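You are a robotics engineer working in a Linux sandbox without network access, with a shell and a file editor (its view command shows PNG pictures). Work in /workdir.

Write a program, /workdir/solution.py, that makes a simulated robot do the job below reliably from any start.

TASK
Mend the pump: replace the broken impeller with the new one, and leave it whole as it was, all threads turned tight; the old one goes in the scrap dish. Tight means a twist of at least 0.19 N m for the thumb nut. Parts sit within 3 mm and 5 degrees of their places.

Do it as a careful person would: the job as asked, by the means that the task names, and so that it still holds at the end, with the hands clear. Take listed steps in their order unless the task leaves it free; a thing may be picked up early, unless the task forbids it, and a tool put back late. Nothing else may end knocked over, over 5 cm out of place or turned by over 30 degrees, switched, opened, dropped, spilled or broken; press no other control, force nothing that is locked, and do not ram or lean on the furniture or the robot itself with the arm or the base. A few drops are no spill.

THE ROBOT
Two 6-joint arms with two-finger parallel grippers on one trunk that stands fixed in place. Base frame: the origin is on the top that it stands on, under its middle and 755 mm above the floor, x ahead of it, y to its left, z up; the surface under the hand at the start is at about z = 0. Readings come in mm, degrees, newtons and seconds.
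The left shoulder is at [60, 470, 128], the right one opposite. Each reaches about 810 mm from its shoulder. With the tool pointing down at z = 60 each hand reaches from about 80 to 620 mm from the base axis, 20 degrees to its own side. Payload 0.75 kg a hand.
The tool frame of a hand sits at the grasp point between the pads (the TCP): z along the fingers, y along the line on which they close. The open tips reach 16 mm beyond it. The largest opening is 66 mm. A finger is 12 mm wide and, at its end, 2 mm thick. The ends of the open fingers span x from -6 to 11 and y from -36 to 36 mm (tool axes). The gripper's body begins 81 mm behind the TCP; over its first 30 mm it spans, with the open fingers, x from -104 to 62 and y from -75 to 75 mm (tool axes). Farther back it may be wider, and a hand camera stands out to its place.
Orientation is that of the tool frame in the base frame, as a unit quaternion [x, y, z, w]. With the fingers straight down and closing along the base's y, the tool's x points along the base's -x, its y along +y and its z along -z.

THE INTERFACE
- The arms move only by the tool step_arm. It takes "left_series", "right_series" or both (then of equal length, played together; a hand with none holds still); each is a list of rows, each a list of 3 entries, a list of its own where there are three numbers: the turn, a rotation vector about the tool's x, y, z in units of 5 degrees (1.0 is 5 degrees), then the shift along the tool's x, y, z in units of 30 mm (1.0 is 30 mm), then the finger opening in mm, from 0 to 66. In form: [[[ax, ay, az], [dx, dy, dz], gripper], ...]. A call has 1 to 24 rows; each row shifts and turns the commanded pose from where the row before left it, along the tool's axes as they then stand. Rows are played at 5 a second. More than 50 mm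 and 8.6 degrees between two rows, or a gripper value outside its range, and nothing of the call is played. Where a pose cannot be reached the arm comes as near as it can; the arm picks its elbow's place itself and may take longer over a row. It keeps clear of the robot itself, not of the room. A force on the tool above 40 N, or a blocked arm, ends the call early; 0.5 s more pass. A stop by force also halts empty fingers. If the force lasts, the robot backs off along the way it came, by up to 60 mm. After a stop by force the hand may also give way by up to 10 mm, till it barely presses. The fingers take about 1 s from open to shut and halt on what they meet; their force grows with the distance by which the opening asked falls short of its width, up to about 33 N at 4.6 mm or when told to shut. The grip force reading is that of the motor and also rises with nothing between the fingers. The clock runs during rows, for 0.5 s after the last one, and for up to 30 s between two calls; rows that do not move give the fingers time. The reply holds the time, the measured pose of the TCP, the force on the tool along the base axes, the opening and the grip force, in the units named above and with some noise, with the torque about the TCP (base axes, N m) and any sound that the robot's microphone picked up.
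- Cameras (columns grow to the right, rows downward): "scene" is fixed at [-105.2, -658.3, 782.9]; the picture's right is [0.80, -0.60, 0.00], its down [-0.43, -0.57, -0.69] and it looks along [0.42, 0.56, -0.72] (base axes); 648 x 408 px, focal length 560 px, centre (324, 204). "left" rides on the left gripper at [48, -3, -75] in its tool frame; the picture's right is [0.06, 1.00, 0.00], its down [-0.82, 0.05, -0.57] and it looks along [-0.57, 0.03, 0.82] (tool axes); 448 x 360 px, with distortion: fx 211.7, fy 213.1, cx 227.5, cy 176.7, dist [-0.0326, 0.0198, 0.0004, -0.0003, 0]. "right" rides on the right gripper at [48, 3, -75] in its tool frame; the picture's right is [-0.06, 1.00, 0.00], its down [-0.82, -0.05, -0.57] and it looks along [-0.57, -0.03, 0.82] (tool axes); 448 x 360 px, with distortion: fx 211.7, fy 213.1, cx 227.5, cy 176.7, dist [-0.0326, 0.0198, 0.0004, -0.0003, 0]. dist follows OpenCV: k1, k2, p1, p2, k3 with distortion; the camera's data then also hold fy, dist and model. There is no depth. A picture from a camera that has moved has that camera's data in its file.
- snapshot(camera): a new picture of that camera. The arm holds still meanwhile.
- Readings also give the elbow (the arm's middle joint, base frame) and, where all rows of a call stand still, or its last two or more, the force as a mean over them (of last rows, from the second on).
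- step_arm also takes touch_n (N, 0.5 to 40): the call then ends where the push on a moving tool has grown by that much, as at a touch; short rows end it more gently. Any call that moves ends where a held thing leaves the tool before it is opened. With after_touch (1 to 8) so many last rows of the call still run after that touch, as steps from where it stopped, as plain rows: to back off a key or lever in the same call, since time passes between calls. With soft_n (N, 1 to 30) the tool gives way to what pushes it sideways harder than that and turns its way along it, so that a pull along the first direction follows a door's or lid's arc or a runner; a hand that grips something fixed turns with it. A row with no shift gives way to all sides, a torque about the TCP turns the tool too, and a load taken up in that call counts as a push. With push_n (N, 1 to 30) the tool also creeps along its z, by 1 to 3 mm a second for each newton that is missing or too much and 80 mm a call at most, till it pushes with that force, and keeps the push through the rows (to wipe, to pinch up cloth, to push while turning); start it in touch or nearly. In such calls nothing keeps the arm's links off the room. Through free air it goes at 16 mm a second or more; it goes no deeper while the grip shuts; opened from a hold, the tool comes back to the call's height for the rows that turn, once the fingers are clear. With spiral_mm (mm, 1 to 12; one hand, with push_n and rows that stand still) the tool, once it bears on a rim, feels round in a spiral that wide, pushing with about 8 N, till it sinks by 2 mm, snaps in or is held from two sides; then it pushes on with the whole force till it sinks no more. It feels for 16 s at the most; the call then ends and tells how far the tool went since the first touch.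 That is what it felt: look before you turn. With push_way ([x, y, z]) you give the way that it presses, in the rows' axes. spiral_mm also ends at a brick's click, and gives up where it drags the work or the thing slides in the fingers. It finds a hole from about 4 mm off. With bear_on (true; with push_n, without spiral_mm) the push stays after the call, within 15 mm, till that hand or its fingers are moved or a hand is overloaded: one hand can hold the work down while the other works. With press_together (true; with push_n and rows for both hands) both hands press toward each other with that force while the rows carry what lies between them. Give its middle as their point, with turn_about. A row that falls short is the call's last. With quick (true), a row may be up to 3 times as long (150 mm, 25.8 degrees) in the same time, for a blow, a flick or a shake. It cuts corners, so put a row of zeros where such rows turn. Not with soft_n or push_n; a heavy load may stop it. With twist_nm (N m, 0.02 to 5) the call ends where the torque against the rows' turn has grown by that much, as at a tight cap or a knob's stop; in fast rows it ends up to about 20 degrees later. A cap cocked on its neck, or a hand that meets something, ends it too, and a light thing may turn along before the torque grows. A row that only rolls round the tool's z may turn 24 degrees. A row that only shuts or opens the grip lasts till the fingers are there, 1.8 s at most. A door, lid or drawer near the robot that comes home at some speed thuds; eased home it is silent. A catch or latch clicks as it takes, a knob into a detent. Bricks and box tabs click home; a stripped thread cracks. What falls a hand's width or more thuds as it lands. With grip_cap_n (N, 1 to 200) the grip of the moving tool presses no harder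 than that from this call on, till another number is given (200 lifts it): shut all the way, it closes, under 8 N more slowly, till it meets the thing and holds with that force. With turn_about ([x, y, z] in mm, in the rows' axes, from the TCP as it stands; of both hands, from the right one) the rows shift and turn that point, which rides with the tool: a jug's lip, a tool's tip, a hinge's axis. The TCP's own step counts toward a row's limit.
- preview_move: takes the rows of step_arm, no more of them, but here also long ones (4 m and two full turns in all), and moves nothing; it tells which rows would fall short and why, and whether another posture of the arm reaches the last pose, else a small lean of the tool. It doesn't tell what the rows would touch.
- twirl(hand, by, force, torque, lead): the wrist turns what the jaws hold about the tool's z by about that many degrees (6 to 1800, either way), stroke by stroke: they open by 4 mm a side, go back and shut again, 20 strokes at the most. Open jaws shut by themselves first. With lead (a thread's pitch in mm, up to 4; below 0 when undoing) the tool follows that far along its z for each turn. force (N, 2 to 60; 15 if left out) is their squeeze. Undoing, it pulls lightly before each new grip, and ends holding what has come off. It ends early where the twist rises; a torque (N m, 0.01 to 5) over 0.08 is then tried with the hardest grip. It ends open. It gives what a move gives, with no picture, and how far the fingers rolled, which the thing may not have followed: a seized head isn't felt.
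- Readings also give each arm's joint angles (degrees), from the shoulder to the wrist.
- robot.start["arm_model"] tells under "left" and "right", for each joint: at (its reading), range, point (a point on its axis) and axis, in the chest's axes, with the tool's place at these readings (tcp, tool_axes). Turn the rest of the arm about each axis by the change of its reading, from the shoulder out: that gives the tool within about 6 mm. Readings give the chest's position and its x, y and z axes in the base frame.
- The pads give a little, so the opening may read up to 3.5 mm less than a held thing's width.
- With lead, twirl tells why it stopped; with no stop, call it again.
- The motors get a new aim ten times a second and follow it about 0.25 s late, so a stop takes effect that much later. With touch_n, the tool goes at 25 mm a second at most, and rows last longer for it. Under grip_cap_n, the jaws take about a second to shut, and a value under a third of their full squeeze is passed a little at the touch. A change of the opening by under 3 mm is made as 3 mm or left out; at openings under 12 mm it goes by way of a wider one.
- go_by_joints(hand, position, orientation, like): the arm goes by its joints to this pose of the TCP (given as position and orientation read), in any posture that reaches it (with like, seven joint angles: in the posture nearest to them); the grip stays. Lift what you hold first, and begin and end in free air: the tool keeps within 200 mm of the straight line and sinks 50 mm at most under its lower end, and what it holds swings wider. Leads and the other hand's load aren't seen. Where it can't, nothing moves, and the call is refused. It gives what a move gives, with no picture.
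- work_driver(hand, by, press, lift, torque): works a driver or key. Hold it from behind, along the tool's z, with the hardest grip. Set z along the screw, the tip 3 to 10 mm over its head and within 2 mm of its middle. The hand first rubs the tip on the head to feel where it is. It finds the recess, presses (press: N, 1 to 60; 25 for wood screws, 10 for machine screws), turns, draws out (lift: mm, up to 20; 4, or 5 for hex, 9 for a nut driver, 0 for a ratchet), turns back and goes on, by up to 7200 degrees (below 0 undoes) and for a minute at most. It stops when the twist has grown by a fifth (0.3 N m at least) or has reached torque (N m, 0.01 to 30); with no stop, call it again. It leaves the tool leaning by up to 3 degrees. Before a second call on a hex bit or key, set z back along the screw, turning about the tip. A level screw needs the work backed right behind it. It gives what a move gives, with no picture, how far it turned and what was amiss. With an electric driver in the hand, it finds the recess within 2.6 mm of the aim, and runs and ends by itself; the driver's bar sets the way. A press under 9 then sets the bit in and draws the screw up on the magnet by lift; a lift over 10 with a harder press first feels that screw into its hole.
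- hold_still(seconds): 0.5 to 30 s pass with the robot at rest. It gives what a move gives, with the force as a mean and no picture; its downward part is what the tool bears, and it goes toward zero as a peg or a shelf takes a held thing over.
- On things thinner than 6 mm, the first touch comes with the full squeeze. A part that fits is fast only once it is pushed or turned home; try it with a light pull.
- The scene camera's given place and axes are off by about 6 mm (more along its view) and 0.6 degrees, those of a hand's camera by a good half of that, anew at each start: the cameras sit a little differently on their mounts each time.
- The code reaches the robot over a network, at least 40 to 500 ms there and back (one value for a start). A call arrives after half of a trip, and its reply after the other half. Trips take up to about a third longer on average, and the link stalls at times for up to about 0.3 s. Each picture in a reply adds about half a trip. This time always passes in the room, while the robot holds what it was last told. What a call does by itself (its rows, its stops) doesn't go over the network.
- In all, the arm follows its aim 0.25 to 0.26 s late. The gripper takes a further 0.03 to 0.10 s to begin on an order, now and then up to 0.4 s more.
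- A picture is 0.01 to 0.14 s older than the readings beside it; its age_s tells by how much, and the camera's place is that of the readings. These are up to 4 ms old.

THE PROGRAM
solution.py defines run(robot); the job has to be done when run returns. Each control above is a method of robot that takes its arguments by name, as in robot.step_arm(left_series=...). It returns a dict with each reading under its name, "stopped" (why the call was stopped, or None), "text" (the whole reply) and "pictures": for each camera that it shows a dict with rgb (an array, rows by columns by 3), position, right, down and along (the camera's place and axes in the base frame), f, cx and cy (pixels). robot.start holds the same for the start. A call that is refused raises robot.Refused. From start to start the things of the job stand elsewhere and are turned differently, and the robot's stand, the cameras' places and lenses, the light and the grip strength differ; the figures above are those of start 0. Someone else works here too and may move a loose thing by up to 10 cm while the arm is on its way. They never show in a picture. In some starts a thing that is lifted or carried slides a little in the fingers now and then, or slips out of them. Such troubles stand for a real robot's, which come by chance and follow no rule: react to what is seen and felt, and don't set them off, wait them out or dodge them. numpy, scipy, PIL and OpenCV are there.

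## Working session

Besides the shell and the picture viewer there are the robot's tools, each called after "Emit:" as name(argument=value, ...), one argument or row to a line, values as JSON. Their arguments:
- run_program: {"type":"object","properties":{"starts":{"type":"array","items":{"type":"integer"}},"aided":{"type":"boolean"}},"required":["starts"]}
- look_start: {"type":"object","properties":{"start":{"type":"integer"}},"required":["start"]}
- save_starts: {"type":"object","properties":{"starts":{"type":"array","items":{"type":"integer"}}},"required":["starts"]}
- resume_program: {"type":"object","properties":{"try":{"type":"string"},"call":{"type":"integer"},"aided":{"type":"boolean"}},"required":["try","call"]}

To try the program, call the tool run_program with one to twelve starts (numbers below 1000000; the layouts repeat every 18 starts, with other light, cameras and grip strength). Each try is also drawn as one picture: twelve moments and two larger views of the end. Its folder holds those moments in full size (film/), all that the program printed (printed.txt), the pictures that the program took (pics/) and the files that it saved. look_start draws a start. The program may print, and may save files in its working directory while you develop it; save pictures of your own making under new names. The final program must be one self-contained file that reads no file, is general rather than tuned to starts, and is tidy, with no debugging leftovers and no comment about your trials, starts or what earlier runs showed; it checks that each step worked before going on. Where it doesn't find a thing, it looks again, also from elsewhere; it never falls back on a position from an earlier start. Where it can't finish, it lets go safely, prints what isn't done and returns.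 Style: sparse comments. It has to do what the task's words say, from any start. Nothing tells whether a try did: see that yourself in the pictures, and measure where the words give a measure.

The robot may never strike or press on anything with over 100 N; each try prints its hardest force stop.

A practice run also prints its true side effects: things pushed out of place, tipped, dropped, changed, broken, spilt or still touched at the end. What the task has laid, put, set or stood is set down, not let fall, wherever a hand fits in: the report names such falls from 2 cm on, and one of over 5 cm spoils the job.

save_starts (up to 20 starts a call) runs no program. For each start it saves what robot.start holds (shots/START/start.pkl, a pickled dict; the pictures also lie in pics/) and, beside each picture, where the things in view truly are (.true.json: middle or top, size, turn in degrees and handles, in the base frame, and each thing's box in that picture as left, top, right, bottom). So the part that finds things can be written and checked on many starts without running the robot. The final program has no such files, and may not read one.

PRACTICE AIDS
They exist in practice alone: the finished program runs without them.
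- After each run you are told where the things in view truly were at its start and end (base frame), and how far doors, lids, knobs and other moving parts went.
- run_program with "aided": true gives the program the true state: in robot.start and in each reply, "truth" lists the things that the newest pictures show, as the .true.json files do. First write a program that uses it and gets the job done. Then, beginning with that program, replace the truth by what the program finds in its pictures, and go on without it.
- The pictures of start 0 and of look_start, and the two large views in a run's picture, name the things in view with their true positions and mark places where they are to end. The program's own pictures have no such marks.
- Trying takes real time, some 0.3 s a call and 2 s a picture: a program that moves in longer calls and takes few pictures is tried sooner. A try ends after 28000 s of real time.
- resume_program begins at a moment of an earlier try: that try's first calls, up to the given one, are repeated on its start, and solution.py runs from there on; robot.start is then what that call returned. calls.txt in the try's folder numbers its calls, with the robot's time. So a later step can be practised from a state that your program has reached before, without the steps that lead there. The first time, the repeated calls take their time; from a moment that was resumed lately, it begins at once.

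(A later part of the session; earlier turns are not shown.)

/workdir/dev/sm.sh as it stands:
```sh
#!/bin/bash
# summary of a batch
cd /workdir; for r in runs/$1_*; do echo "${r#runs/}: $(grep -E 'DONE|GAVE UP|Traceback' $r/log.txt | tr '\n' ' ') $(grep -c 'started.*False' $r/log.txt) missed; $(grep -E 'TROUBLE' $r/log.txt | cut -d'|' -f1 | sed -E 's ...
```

Emit:
run_program(
  starts=[314,400,401,402,403,404,405,406,407,408,409,410],
)

```text
start 314: the program ran to its end; ended at 1482 s after 878 calls; force stops 0; side effects: none; picture: runs/034_start314/film.png
truly, at the start (base frame, mm): drain pump motor middle [311.0, -109.0, 52.0], turned -131.0 degrees; new impeller middle [250.0, 99.0, 16.0], turned -12.0 degrees; pump housing middle [310.0, -108.0, 90.0], turned -131.0 degrees; thumb nut middle [350.0, -144.0, 104.0], turned -131.0 degrees; thumb nut middle [326.0, -59.0, 104.0], turned -131.0 degrees; thumb nut middle [263.0, -130.0, 104.0], turned -131.0 degrees; pump scrap top [218.0, -338.0, 4.0], turned -99.0 degrees; scrap dish middle [218.0, -338.0, 15.0], turned -99.0 degrees; drain pump leaflet middle [545.0, -100.0, 133.0], turned -90.0 degrees; sparkling water jug middle [585.0, -460.0, 65.0], turned 0.0 degrees; juice jug middle [585.0, 260.0, 65.0], turned 0.0 degrees
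truly, at the end (base frame, mm): drain pump motor middle [313.0, -106.0, 52.0], turned -132.0 degrees; new impeller middle [313.0, -106.0, 66.0], turned 49.0 degrees; pump housing middle [311.0, -105.0, 90.0], turned -132.0 degrees; shaft cap middle [313.0, -106.0, 83.0], turned 25.0 degrees; thumb nut middle [351.0, -141.0, 104.0], turned 1.0 degrees; thumb nut middle [328.0, -56.0, 104.0], turned 18.0 degrees; thumb nut middle [265.0, -126.0, 104.0], turned -51.0 degrees; broken impeller middle [223.0, -337.0, 14.0], turned 174.0 degrees; pump scrap top [218.0, -338.0, 4.0], turned -99.0 degrees; sparkling water jug middle [585.0, -460.0, 65.0], turned 0.0 degrees; scrap dish middle [218.0, -338.0, 15.0], turned -99.0 degrees; juice jug middle [585.0, 260.0, 65.0], turned 0.0 degrees; pump spares tray middle [275.0, 150.0, 8.0], turned -90.0 degrees
A thumb nut is tight at 0.30 N m.
A thumb nut is tight at 0.29 N m.
A thumb nut is tight at 0.31 N m.

start 400: the program ran to its end; ended at 1459 s after 892 calls; force stops 0; side effects: none; picture: runs/034_start400/film.png
truly, at the start (base frame, mm): drain pump motor middle [399.0, -138.0, 52.0], turned -91.0 degrees; new impeller middle [275.0, 110.0, 16.0], turned -90.0 degrees; pump housing middle [397.0, -138.0, 90.0], turned -91.0 degrees; thumb nut middle [378.0, -90.0, 104.0], turned -91.0 degrees; thumb nut middle [376.0, -184.0, 104.0], turned -91.0 degrees; pump scrap top [251.0, -303.0, 4.0], turned -81.0 degrees; pump spares tray middle [325.0, 150.0, 8.0], turned -90.0 degrees; scrap dish middle [251.0, -303.0, 15.0], turned -81.0 degrees; drain pump leaflet middle [595.0, -100.0, 133.0], turned -90.0 degrees; large fountain tier middle [60.0, -140.0, 16.0], turned -81.0 degrees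; juice jug middle [635.0, 260.0, 65.0], turned 0.0 degrees
truly, at the end (base frame, mm): drain pump motor middle [400.0, -140.0, 52.0], turned -91.0 degrees; new impeller middle [400.0, -140.0, 66.0], turned 179.0 degrees; pump housing middle [398.0, -140.0, 90.0], turned -91.0 degrees; shaft cap middle [400.0, -140.0, 83.0], turned -96.0 degrees; thumb nut middle [452.0, -141.0, 104.0], turned 30.0 degrees; thumb nut middle [379.0, -92.0, 104.0], turned 46.0 degrees; thumb nut middle [376.0, -186.0, 104.0], turned 40.0 degrees; broken impeller middle [253.0, -300.0, 14.0], turned -94.0 degrees; pump scrap top [251.0, -303.0, 4.0], turned -81.0 degrees; scrap dish middle [251.0, -303.0, 15.0], turned -81.0 degrees; sparkling water jug middle [635.0, -460.0, 65.0], turned 0.0 degrees; juice jug middle [635.0, 260.0, 65.0], turned 0.0 degrees; pump spares tray middle [325.0, 150.0, 8.0], turned -90.0 degrees
Trouble: the thumb nut slipped out
Trouble: the thumb nut slipped out
A thumb nut is tight at 0.34 N m.
A thumb nut is tight at 0.32 N m.
A thumb nut is tight at 0.32 N m.

start 401: the program ran to its end; ended at 1453 s after 871 calls; force stops 1, the hardest at 40 N; side effects: none; picture: runs/034_start401/film.png
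truly, at the start (base frame, mm): drain pump motor middle [406.0, -106.0, 52.0], turned -53.0 degrees; new impeller middle [355.0, 105.0, 16.0], turned -112.0 degrees; pump housing middle [405.0, -107.0, 90.0], turned -53.0 degrees; thumb nut middle [448.0, -75.0, 104.0], turned -53.0 degrees; thumb nut middle [360.0, -81.0, 104.0], turned -53.0 degrees; thumb nut middle [417.0, -157.0, 104.0], turned -53.0 degrees; pump scrap top [320.0, -304.0, 4.0], turned -102.0 degrees; pump spares tray middle [375.0, 150.0, 8.0], turned -90.0 degrees; scrap dish middle [320.0, -304.0, 15.0], turned -102.0 degrees; drain pump leaflet middle [645.0, -100.0, 133.0], turned -90.0 degrees; large fountain tier middle [110.0, -140.0, 16.0], turned -81.0 degrees; juice jug middle [685.0, 260.0, 65.0], turned 0.0 degrees; sparkling water jug middle [685.0, -460.0, 65.0], turned 0.0 degrees
truly, at the end (base frame, mm): drain pump motor middle [398.0, -118.0, 52.0], turned -54.0 degrees; new impeller middle [398.0, -118.0, 66.0], turned 127.0 degrees; pump housing middle [397.0, -120.0, 90.0], turned -54.0 degrees; thumb nut middle [441.0, -88.0, 104.0], turned 90.0 degrees; thumb nut middle [353.0, -93.0, 104.0], turned 51.0 degrees; thumb nut middle [408.0, -169.0, 104.0], turned 82.0 degrees; broken impeller middle [322.0, -304.0, 14.0], turned -105.0 degrees; pump scrap top [320.0, -304.0, 4.0], turned -102.0 degrees; scrap dish middle [320.0, -304.0, 15.0], turned -102.0 degrees; sparkling water jug middle [685.0, -460.0, 65.0], turned 0.0 degrees; pump spares tray middle [375.0, 150.0, 8.0], turned -90.0 degrees; juice jug middle [685.0, 260.0, 65.0], turned 0.0 degrees
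A thumb nut is tight at 0.32 N m.
A thumb nut is tight at 0.30 N m.
A thumb nut is tight at 0.30 N m.

start 402: the program ran to its end; ended at 1546 s after 861 calls; force stops 0; side effects: none; picture: runs/034_start402/film.png
truly, at the start (base frame, mm): drain pump motor middle [360.0, -120.0, 52.0], turned -53.0 degrees; new impeller middle [275.0, 110.0, 16.0], turned -90.0 degrees; pump housing middle [358.0, -121.0, 90.0], turned -53.0 degrees; thumb nut middle [401.0, -88.0, 104.0], turned -53.0 degrees; thumb nut middle [313.0, -96.0, 104.0], turned -53.0 degrees; thumb nut middle [371.0, -170.0, 104.0], turned -53.0 degrees; pump scrap top [264.0, -334.0, 4.0], turned -96.0 degrees; scrap dish middle [264.0, -334.0, 15.0], turned -96.0 degrees; drain pump leaflet middle [595.0, -100.0, 133.0], turned -90.0 degrees; large fountain tier middle [60.0, -140.0, 16.0], turned -81.0 degrees
truly, at the end (base frame, mm): drain pump motor middle [360.0, -129.0, 52.0], turned -55.0 degrees; new impeller middle [360.0, -129.0, 66.0], turned -145.0 degrees; pump housing middle [359.0, -130.0, 90.0], turned -55.0 degrees; thumb nut middle [403.0, -100.0, 104.0], turned -14.0 degrees; thumb nut middle [315.0, -103.0, 104.0], turned 1.0 degrees; thumb nut middle [368.0, -180.0, 104.0], turned -156.0 degrees; broken impeller middle [266.0, -336.0, 14.0], turned -104.0 degrees; pump scrap top [264.0, -334.0, 4.0], turned -96.0 degrees; scrap dish middle [264.0, -334.0, 15.0], turned -96.0 degrees; sparkling water jug middle [635.0, -460.0, 65.0], turned 0.0 degrees; juice jug middle [635.0, 260.0, 65.0], turned 0.0 degrees; pump spares tray middle [325.0, 150.0, 8.0], turned -90.0 degrees
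A thumb nut is tight at 0.28 N m.
A thumb nut is tight at 0.32 N m.
A thumb nut is tight at 0.32 N m.

start 403: the program ran to its end; ended at 1363 s after 847 calls; force stops 0; side effects: none; picture: runs/034_start403/film.png
truly, at the start (base frame, mm): drain pump motor middle [360.0, -110.0, 52.0], turned -94.0 degrees; new impeller middle [291.0, 144.0, 16.0], turned -151.0 degrees; pump housing middle [358.0, -110.0, 90.0], turned -94.0 degrees; thumb nut middle [412.0, -114.0, 104.0], turned -94.0 degrees; thumb nut middle [342.0, -61.0, 104.0], turned -94.0 degrees; thumb nut middle [335.0, -155.0, 104.0], turned -94.0 degrees; pump scrap top [249.0, -330.0, 4.0], turned -99.0 degrees; scrap dish middle [249.0, -330.0, 15.0], turned -99.0 degrees; sparkling water jug middle [635.0, -460.0, 65.0], turned 0.0 degrees; pump spares tray middle [325.0, 150.0, 8.0], turned -90.0 degrees
truly, at the end (base frame, mm): drain pump motor middle [361.0, -110.0, 52.0], turned -94.0 degrees; new impeller middle [361.0, -110.0, 66.0], turned 86.0 degrees; pump housing middle [360.0, -110.0, 90.0], turned -94.0 degrees; shaft cap middle [361.0, -110.0, 83.0], turned -79.0 degrees; thumb nut middle [413.0, -114.0, 104.0], turned 36.0 degrees; thumb nut middle [343.0, -61.0, 104.0], turned 2.0 degrees; thumb nut middle [336.0, -155.0, 104.0], turned -72.0 degrees; broken impeller middle [250.0, -329.0, 14.0], turned -102.0 degrees; scrap dish middle [249.0, -330.0, 15.0], turned -99.0 degrees; sparkling water jug middle [635.0, -460.0, 65.0], turned 0.0 degrees; juice jug middle [635.0, 260.0, 65.0], turned 0.0 degrees; pump spares tray middle [325.0, 150.0, 8.0], turned -90.0 degrees
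Trouble: the thumb nut slipped out
A thumb nut is tight at 0.38 N m.
A thumb nut is tight at 0.34 N m.
A thumb nut is tight at 0.28 N m.

start 404: the program ran to its end; ended at 1471 s after 860 calls; force stops 0; side effects: none; picture: runs/034_start404/film.png
truly, at the start (base frame, mm): drain pump motor middle [311.0, -109.0, 52.0], turned -131.0 degrees; new impeller middle [250.0, 99.0, 16.0], turned -12.0 degrees; pump housing middle [310.0, -108.0, 90.0], turned -131.0 degrees; thumb nut middle [350.0, -144.0, 104.0], turned -131.0 degrees; thumb nut middle [326.0, -59.0, 104.0], turned -131.0 degrees; thumb nut middle [263.0, -130.0, 104.0], turned -131.0 degrees; pump scrap top [218.0, -338.0, 4.0], turned -99.0 degrees; scrap dish middle [218.0, -338.0, 15.0], turned -99.0 degrees; sparkling water jug middle [585.0, -460.0, 65.0], turned 0.0 degrees; juice jug middle [585.0, 260.0, 65.0], turned 0.0 degrees; pump spares tray middle [275.0, 150.0, 8.0], turned -90.0 degrees
truly, at the end (base frame, mm): drain pump motor middle [305.0, -119.0, 52.0], turned -128.0 degrees; new impeller middle [305.0, -119.0, 66.0], turned 52.0 degrees; pump housing middle [303.0, -117.0, 90.0], turned -129.0 degrees; thumb nut middle [345.0, -151.0, 104.0], turned -18.0 degrees; thumb nut middle [317.0, -68.0, 104.0], turned 11.0 degrees; thumb nut middle [258.0, -142.0, 104.0], turned 15.0 degrees; broken impeller middle [219.0, -337.0, 14.0], turned 174.0 degrees; pump scrap top [218.0, -338.0, 4.0], turned -99.0 degrees; sparkling water jug middle [585.0, -460.0, 65.0], turned 0.0 degrees; scrap dish middle [218.0, -338.0, 15.0], turned -99.0 degrees; juice jug middle [585.0, 260.0, 65.0], turned 0.0 degrees; pump spares tray middle [275.0, 150.0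, 8.0], turned -90.0 degrees
A thumb nut is tight at 0.29 N m.
A thumb nut is tight at 0.34 N m.
A thumb nut is tight at 0.36 N m.

start 405: the program ran to its end; ended at 1572 s after 837 calls; force stops 0; side effects: none; picture: runs/034_start405/film.png
truly, at the start (base frame, mm): drain pump motor middle [345.0, -124.0, 52.0], turned -40.0 degrees; new impeller middle [295.0, 135.0, 16.0], turned -178.0 degrees; pump housing middle [344.0, -126.0, 90.0], turned -40.0 degrees; thumb nut middle [379.0, -85.0, 104.0], turned -40.0 degrees; thumb nut middle [295.0, -110.0, 104.0], turned -40.0 degrees; thumb nut middle [367.0, -171.0, 104.0], turned -40.0 degrees; pump scrap top [254.0, -317.0, 4.0], turned -106.0 degrees; juice jug middle [635.0, 260.0, 65.0], turned 0.0 degrees; scrap dish middle [254.0, -317.0, 15.0], turned -106.0 degrees; pump spares tray middle [324.0, 146.0, 8.0], turned -90.0 degrees; large fountain tier middle [60.0, -140.0, 16.0], turned -81.0 degrees
truly, at the end (base frame, mm): drain pump motor middle [350.0, -117.0, 52.0], turned -43.0 degrees; new impeller middle [350.0, -116.0, 66.0], turned 139.0 degrees; pump housing middle [349.0, -118.0, 90.0], turned -43.0 degrees; thumb nut middle [385.0, -78.0, 104.0], turned 93.0 degrees; thumb nut middle [301.0, -101.0, 104.0], turned 100.0 degrees; thumb nut middle [370.0, -165.0, 104.0], turned 90.0 degrees; broken impeller middle [255.0, -315.0, 14.0], turned -7.0 degrees; pump scrap top [254.0, -317.0, 4.0], turned -106.0 degrees; scrap dish middle [254.0, -317.0, 15.0], turned -106.0 degrees; sparkling water jug middle [619.0, -511.0, 65.0], turned 0.0 degrees; juice jug middle [635.0, 260.0, 65.0], turned 0.0 degrees; pump spares tray middle [324.0, 146.0, 8.0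], turned -90.0 degrees
A thumb nut is tight at 0.29 N m.
A thumb nut is tight at 0.32 N m.
A thumb nut is tight at 0.30 N m.

start 406: the program ran to its end; ended at 1476 s after 837 calls; force stops 0; side effects: none; picture: runs/034_start406/film.png
truly, at the start (base frame, mm): drain pump motor middle [334.0, -107.0, 52.0], turned -80.0 degrees; new impeller middle [243.0, 151.0, 16.0], turned 32.0 degrees; pump housing middle [332.0, -108.0, 90.0], turned -80.0 degrees; thumb nut middle [385.0, -98.0, 104.0], turned -80.0 degrees; thumb nut middle [304.0, -65.0, 104.0], turned -80.0 degrees; thumb nut middle [320.0, -157.0, 104.0], turned -80.0 degrees; pump scrap top [196.0, -339.0, 4.0], turned -71.0 degrees; juice jug middle [585.0, 260.0, 65.0], turned 0.0 degrees; scrap dish middle [196.0, -339.0, 15.0], turned -71.0 degrees; pump spares tray middle [275.0, 150.0, 8.0], turned -90.0 degrees
truly, at the end (base frame, mm): drain pump motor middle [335.0, -108.0, 52.0], turned -79.0 degrees; new impeller middle [334.0, -107.0, 66.0], turned -78.0 degrees; pump housing middle [332.0, -108.0, 90.0], turned -79.0 degrees; thumb nut middle [386.0, -98.0, 104.0], turned 50.0 degrees; thumb nut middle [304.0, -66.0, 104.0], turned 61.0 degrees; thumb nut middle [322.0, -158.0, 104.0], turned 51.0 degrees; broken impeller middle [199.0, -335.0, 14.0], turned -92.0 degrees; pump scrap top [196.0, -339.0, 4.0], turned -71.0 degrees; sparkling water jug middle [585.0, -460.0, 65.0], turned 0.0 degrees; scrap dish middle [196.0, -339.0, 15.0], turned -71.0 degrees; juice jug middle [585.0, 260.0, 65.0], turned 0.0 degrees; pump spares tray middle [275.0, 150.0, 8.0], turned -90.0 degrees
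A thumb nut is tight at 0.38 N m.
A thumb nut is tight at 0.35 N m.
A thumb nut is tight at 0.35 N m.

start 407: the program ran to its end; ended at 1451 s after 888 calls; force stops 1, the hardest at 47 N; side effects: none; picture: runs/034_start407/film.png
truly, at the start (base frame, mm): drain pump motor middle [375.0, -140.0, 52.0], turned -66.0 degrees; new impeller middle [286.0, 102.0, 16.0], turned -36.0 degrees; pump housing middle [373.0, -141.0, 90.0], turned -66.0 degrees; thumb nut middle [422.0, -119.0, 104.0], turned -66.0 degrees; thumb nut middle [336.0, -105.0, 104.0], turned -66.0 degrees; thumb nut middle [373.0, -192.0, 104.0], turned -66.0 degrees; pump scrap top [227.0, -334.0, 4.0], turned -92.0 degrees; scrap dish middle [227.0, -334.0, 15.0], turned -92.0 degrees; sparkling water jug middle [635.0, -460.0, 65.0], turned 0.0 degrees
truly, at the end (base frame, mm): drain pump motor middle [384.0, -133.0, 52.0], turned -63.0 degrees; new impeller middle [384.0, -133.0, 66.0], turned -153.0 degrees; pump housing middle [383.0, -134.0, 90.0], turned -63.0 degrees; thumb nut middle [431.0, -110.0, 104.0], turned 22.0 degrees; thumb nut middle [343.0, -102.0, 104.0], turned 34.0 degrees; thumb nut middle [386.0, -185.0, 104.0], turned 21.0 degrees; broken impeller middle [229.0, -334.0, 14.0], turned -97.0 degrees; pump scrap top [227.0, -334.0, 4.0], turned -92.0 degrees; scrap dish middle [227.0, -334.0, 15.0], turned -92.0 degrees; sparkling water jug middle [635.0, -460.0, 65.0], turned 0.0 degrees; juice jug middle [635.0, 260.0, 65.0], turned 0.0 degrees; pump spares tray middle [325.0, 150.0, 8.0], turned -90.0 degrees
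A thumb nut is tight at 0.28 N m.
A thumb nut is tight at 0.35 N m.
A thumb nut is tight at 0.29 N m.

start 408: the program ran to its end; ended at 1606 s after 824 calls; force stops 0; side effects: none; picture: runs/034_start408/film.png
truly, at the start (base frame, mm): drain pump motor middle [336.0, -141.0, 52.0], turned -58.0 degrees; new impeller middle [233.0, 132.0, 16.0], turned -14.0 degrees; pump housing middle [334.0, -142.0, 90.0], turned -58.0 degrees; thumb nut middle [380.0, -113.0, 104.0], turned -58.0 degrees; thumb nut middle [292.0, -113.0, 104.0], turned -58.0 degrees; thumb nut middle [342.0, -192.0, 104.0], turned -58.0 degrees; pump scrap top [210.0, -331.0, 4.0], turned -98.0 degrees; scrap dish middle [210.0, -331.0, 15.0], turned -98.0 degrees; sparkling water jug middle [585.0, -460.0, 65.0], turned 0.0 degrees; juice jug middle [585.0, 260.0, 65.0], turned 0.0 degrees
truly, at the end (base frame, mm): drain pump motor middle [334.0, -146.0, 52.0], turned -58.0 degrees; new impeller middle [334.0, -146.0, 66.0], turned -58.0 degrees; pump housing middle [332.0, -147.0, 90.0], turned -58.0 degrees; thumb nut middle [378.0, -119.0, 104.0], turned 45.0 degrees; thumb nut middle [290.0, -117.0, 104.0], turned 58.0 degrees; thumb nut middle [340.0, -198.0, 104.0], turned 43.0 degrees; broken impeller middle [212.0, -329.0, 14.0], turned -95.0 degrees; pump scrap top [210.0, -331.0, 4.0], turned -98.0 degrees; sparkling water jug middle [585.0, -460.0, 65.0], turned 0.0 degrees; scrap dish middle [210.0, -331.0, 15.0], turned -98.0 degrees; juice jug middle [585.0, 260.0, 65.0], turned 0.0 degrees; pump spares tray middle [275.0, 150.0, 8.0], turned -90.0 degrees
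A thumb nut is tight at 0.29 N m.
A thumb nut is tight at 0.29 N m.
A thumb nut is tight at 0.28 N m.

start 409: the program ran to its end; ended at 2189 s after 1088 calls; force stops 0; side effects: none; picture: runs/034_start409/film.png
truly, at the start (base frame, mm): drain pump motor middle [276.0, -110.0, 52.0], turned -126.0 degrees; new impeller middle [275.0, 110.0, 16.0], turned -90.0 degrees; pump housing middle [274.0, -109.0, 90.0], turned -126.0 degrees; thumb nut middle [318.0, -141.0, 104.0], turned -126.0 degrees; thumb nut middle [286.0, -59.0, 104.0], turned -126.0 degrees; thumb nut middle [230.0, -135.0, 104.0], turned -126.0 degrees; pump scrap top [245.0, -338.0, 4.0], turned -88.0 degrees; juice jug middle [635.0, 260.0, 65.0], turned 0.0 degrees; scrap dish middle [245.0, -338.0, 15.0], turned -88.0 degrees; pump spares tray middle [325.0, 150.0, 8.0], turned -90.0 degrees
truly, at the end (base frame, mm): drain pump motor middle [273.0, -98.0, 52.0], turned -129.0 degrees; new impeller middle [273.0, -97.0, 66.0], turned -38.0 degrees; pump housing middle [271.0, -96.0, 90.0], turned -129.0 degrees; thumb nut middle [314.0, -130.0, 104.0], turned -1.0 degrees; thumb nut middle [286.0, -47.0, 104.0], turned 72.0 degrees; thumb nut middle [227.0, -121.0, 104.0], turned 35.0 degrees; broken impeller middle [247.0, -340.0, 14.0], turned 170.0 degrees; pump scrap top [245.0, -338.0, 4.0], turned -88.0 degrees; scrap dish middle [245.0, -338.0, 15.0], turned -88.0 degrees; sparkling water jug middle [635.0, -460.0, 65.0], turned 0.0 degrees; pump spares tray middle [325.0, 150.0, 8.0], turned -90.0 degrees; juice jug middle [635.0, 260.0, 65.0], turned 0.0 degrees
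Trouble: the broken impeller couldn't be gripped
A thumb nut is tight at 0.41 N m.
A thumb nut is tight at 0.38 N m.
Trouble: the thumb nut doesn't go on
A thumb nut is tight at 0.31 N m.

start 410: the program ran to its end; ended at 1372 s after 880 calls; force stops 0; side effects: none; picture: runs/034_start410/film.png
truly, at the start (base frame, mm): drain pump motor middle [360.0, -105.0, 52.0], turned -60.0 degrees; new impeller middle [285.0, 119.0, 16.0], turned -143.0 degrees; pump housing middle [359.0, -106.0, 90.0], turned -60.0 degrees; thumb nut middle [406.0, -80.0, 104.0], turned -60.0 degrees; thumb nut middle [318.0, -75.0, 104.0], turned -60.0 degrees; thumb nut middle [364.0, -157.0, 104.0], turned -60.0 degrees; pump scrap top [234.0, -347.0, 4.0], turned -62.0 degrees; pump spares tray middle [325.0, 150.0, 8.0], turned -90.0 degrees; scrap dish middle [234.0, -347.0, 15.0], turned -62.0 degrees; drain pump leaflet middle [595.0, -100.0, 133.0], turned -90.0 degrees; large fountain tier middle [60.0, -140.0, 16.0], turned -81.0 degrees; juice jug middle [635.0, 260.0, 65.0], turned 0.0 degrees
truly, at the end (base frame, mm): drain pump motor middle [359.0, -111.0, 52.0], turned -60.0 degrees; new impeller middle [359.0, -112.0, 66.0], turned 121.0 degrees; pump housing middle [357.0, -112.0, 90.0], turned -60.0 degrees; thumb nut middle [404.0, -85.0, 104.0], turned 49.0 degrees; thumb nut middle [316.0, -82.0, 104.0], turned 58.0 degrees; thumb nut middle [364.0, -163.0, 104.0], turned 45.0 degrees; broken impeller middle [234.0, -347.0, 14.0], turned -101.0 degrees; pump scrap top [234.0, -347.0, 4.0], turned -62.0 degrees; scrap dish middle [234.0, -347.0, 15.0], turned -62.0 degrees; sparkling water jug middle [635.0, -460.0, 65.0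], turned 0.0 degrees; juice jug middle [635.0, 260.0, 65.0], turned 0.0 degrees; pump spares tray middle [325.0, 150.0, 8.0], turned -90.0 degrees
A thumb nut is tight at 0.29 N m.
A thumb nut is tight at 0.30 N m.
A thumb nut is tight at 0.28 N m.
```

```bash
cd /workdir/dev; cp final_034.py ../solution.py; ./sm.sh 034; grep -h " gain " ../runs/034_*/log.txt | awk '{printf "%s%s/%s ", $3,$5,$7} NR%4==0{print ""}' | tr -d '[]' | head -12; echo; grep -E "TROUBLE|started|dipped thumb|in hand thumb|LOST" ../runs/034_start409/log.txt | awk '$1>700' | cut -d'|' -f1 | cut -c1-130 | head -36
```

```text
034_start314: DONE  0 missed; 
034_start400: DONE  1 missed; 518 nut slipped out ;542 nut slipped out ;
034_start401: DONE  3 missed; 
034_start402: DONE  0 missed; 
034_start403: DONE  0 missed; 509 nut slipped out ;
034_start404: DONE  0 missed; 
034_start405: DONE  1 missed; 
034_start406: DONE  0 missed; 
034_start407: DONE  3 missed; 
034_start408: DONE  0 missed; 
034_start409: DONE  12 missed; 377 broken impeller couldn't be gripped ;861 nut doesn't go on ;
034_start410: DONE  0 missed; 
r1.05/0.94 r1.06/0.92 l1./1. l1.04/0.96 
r1./1.01 r1./1.01 l0.97/1.02 l0.98/1.02 
r1.04/0.96 r1.02/0.98 l1.03/0.97 l1.02/0.99 
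r0.99/0.99 r1.01/0.97 l1.04/0.97 l1.03/0.97 
r1.02/0.98 r1.02/0.98 l1./1. l1./1. 
r1.04/0.95 r1.03/0.96 l1.06/0.94 l1.07/0.93 
r0.96/1.03 r0.96/1.03 l0.98/1.01 l0.94/1.05 
r0.98/1.02 r1./0.99 l0.99/1. l1./1. 
r1.01/0.98 r1./1. l1./1.01 l1./1. 
r1./1. r1.02/0.97 l0.97/1.04 l0.98/1.01 
r1.06/0.95 r1.05/0.96 l0.99/1.01 l1.01/0.99 
r1./1. r1./1. l0.96/1.04 l0.98/1.02 

775 1578 r in hand thumb nut 57 0.83 [-0.4 1.1 0.5 0.1 -0.1 0.] 52 0.76 [0.3 1.5 -0.4 -0.6 0.7 -0.] 
781 1590 r dipped thumb nut [0 0.] [0.57 0.27 -1.04 0.1 -0.16] 
785 1597 r started -1.15 False 
789 1606 r in hand thumb nut 53 0.77 [-0.1 0.2 -0.1 0 -0.1 0.] 58 0.83 [0.9 0.5 -1.2 -1.3 2. -0.] 
792 1613 r dipped thumb nut [1.6 0.] [-0.04 -0.15 -1.21 -0.29 0.14] 
796 1620 r started -2.72 False 
800 1629 r in hand thumb nut 56 0.82 [-0.1 0.3 -2.6 -0.1 0.2 -0.] 55 0.82 [-0.4 0.2 -2.1 -0.5 1.4 -0.] 
805 1639 r dipped thumb nut [-1.6 0.] [-0.59 0.33 -0.06 -0.52 0.1] 
809 1646 r started -0.42 False 
813 1655 r in hand thumb nut 55 0.8 [0 0 -0.6 -0.1 0.1 -0.] 54 0.82 [-0.7 -0.2 0.1 0.3 -0.9 0.] 
820 1667 r dipped thumb nut [0.8 -1.39] [0.01 0.75 0.26 -0.29 -0.33] 
824 1674 r started 0.11 False 
828 1683 r in hand thumb nut 35 0.52 [0 -0.1 -2.9 -0.1 0.2 -0.] 60 0.84 [-1.7 -0.1 -0.9 -0.2 0.1 -0.] 
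831 1690 r dipped thumb nut [-0.8 1.39] [-0.38 0.36 -0.36 -0.08 -0.06] 
835 1697 r started -5.14 False 
839 1706 r in hand thumb nut 46 0.79 [0 0.1 -0.4 0 0 0.] 49 0.81 [-0.3 0.1 -0.3 0 -0.7 0.] 
843 1715 r dipped thumb nut [0.8 1.39] [-0.11 1.83 -0.31 -0.21 -0.25] 
847 1722 r started -0.59 False 
851 1731 r in hand thumb nut 56 0.8 [0 0.1 -0.4 0 0 -0.] 56 0.8 [-0.3 0 -0.2 0.1 -0.5 0.] 
855 1746 r in hand thumb nut 65 0.89 [0 -0.1 -0.1 0 -0.1 0.] 66 0.9 [-0.3 -0.2 -0.1 0.6 -2. 0.] 
861 1757 r TROUBLE the thumb nut doesn't go on 
882 1799 r in hand thumb nut 57 0.82 [-0.6 1.4 -0.3 0 0 0.] 57 0.81 [-0.1 1.6 -0.7 -0.9 1.7 -0.] 
891 1813 r dipped thumb nut [0 0.] [0.42 0.43 -0.41 -0.14 0.13] 
895 1820 r started -0.57 False 
899 1829 r in hand thumb nut 54 0.77 [-0.1 0.2 -0.2 0 0 0.] 55 0.78 [-0.3 0.1 -0.2 0.4 -1.3 0.] 
902 1837 r dipped thumb nut [1.6 0.] [0.03 0.49 -0.63 -0.05 0.21] 
906 1844 r started -0.77 False 
910 1853 r in hand thumb nut 53 0.76 [0 0 -0.1 0 0 -0.] 55 0.77 [0.3 0.1 -0.4 -0.9 1.1 -0.] 
913 1860 r dipped thumb nut [-1.6 0.] [-0.51 0.28 -0.24 0.19 -0.04] 
917 1867 r started -0.39 False 
921 1876 r in hand thumb nut 57 0.81 [0 0 -0.2 0 -0.1 0.] 59 0.84 [-0.1 -0.1 -0.3 0.3 -1.3 0.] 
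927 1887 r dipped thumb nut [0.8 -1.39] [-0.22 0.23 -0.33 0.17 -0.24] 
931 1894 r started -0.39 False 
935 1903 r in hand thumb nut 54 0.79 [0 0 -0.1 0 0 0.] 58 0.82 [0.4 0.1 -0.5 -0.5 1.1 -0.] 
943 1917 r dipped thumb nut [-0.8 1.39] [-0.46 0.63 -0.32 -0.37 -0.44] 
947 1924 r started -0.4 False 
```

```bash
cd /workdir/dev && cmp ../solution.py final_034.py && echo same; wc -l ../solution.py; cat t57.py; ls /workdir
```

```text
same
1855 ../solution.py
from lib import *
import json
ends={302:(359,-116),303:(372,-115),304:(334,-116),305:(318,-150),306:(229,-127),307:(354,-96),308:(294,-135),309:(229,-126),310:(392,-154),311:(412,-115),312:(358,-120),313:(357,-112)}
ims=[]
for s,p in ends.items():
    fs=sorted(glob.glob(f'/workdir/runs/031_start{s}/pics/*_right.png'),key=lambda f:int(os.path.basename(f).split('_')[0]))
    cap=last=None
    for f in fs:
        n=int(os.path.basename(f).split('_')[0])
        if n<400: continue
        d=json.load(open(f[:-4]+'.json')); d['rgb']=np.array(Image.open(f).convert('RGB')); v=View(d)
        u=v.project(np.array([*p,80.]))
        if not v.inside(u,50) or v.pose[2,3]<215 or np.linalg.norm(v.pose[:2,3]-p)>130: continue
        x,y=u.astype(int); b=v.likeness[BLUE][y-45:y+45,x-45:x+45].sum(); r=v.likeness[RED][y-50:y+50,x-50:x+50].sum()
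        if b>150 and r>200 and abs(u[0]-224)<45: cap=(n,v,u)
        last=(n,v,u)
    for e in (cap,last):
        ims.append(label(crop(up(e[1],1.4),e[2],76,1.4),f'{s} #{e[0]}') if e else np.zeros((10,10,3),np.uint8))
save(ims,cols=6)
__pycache__
dev
pics
runs
shots
solution.py
start0
```

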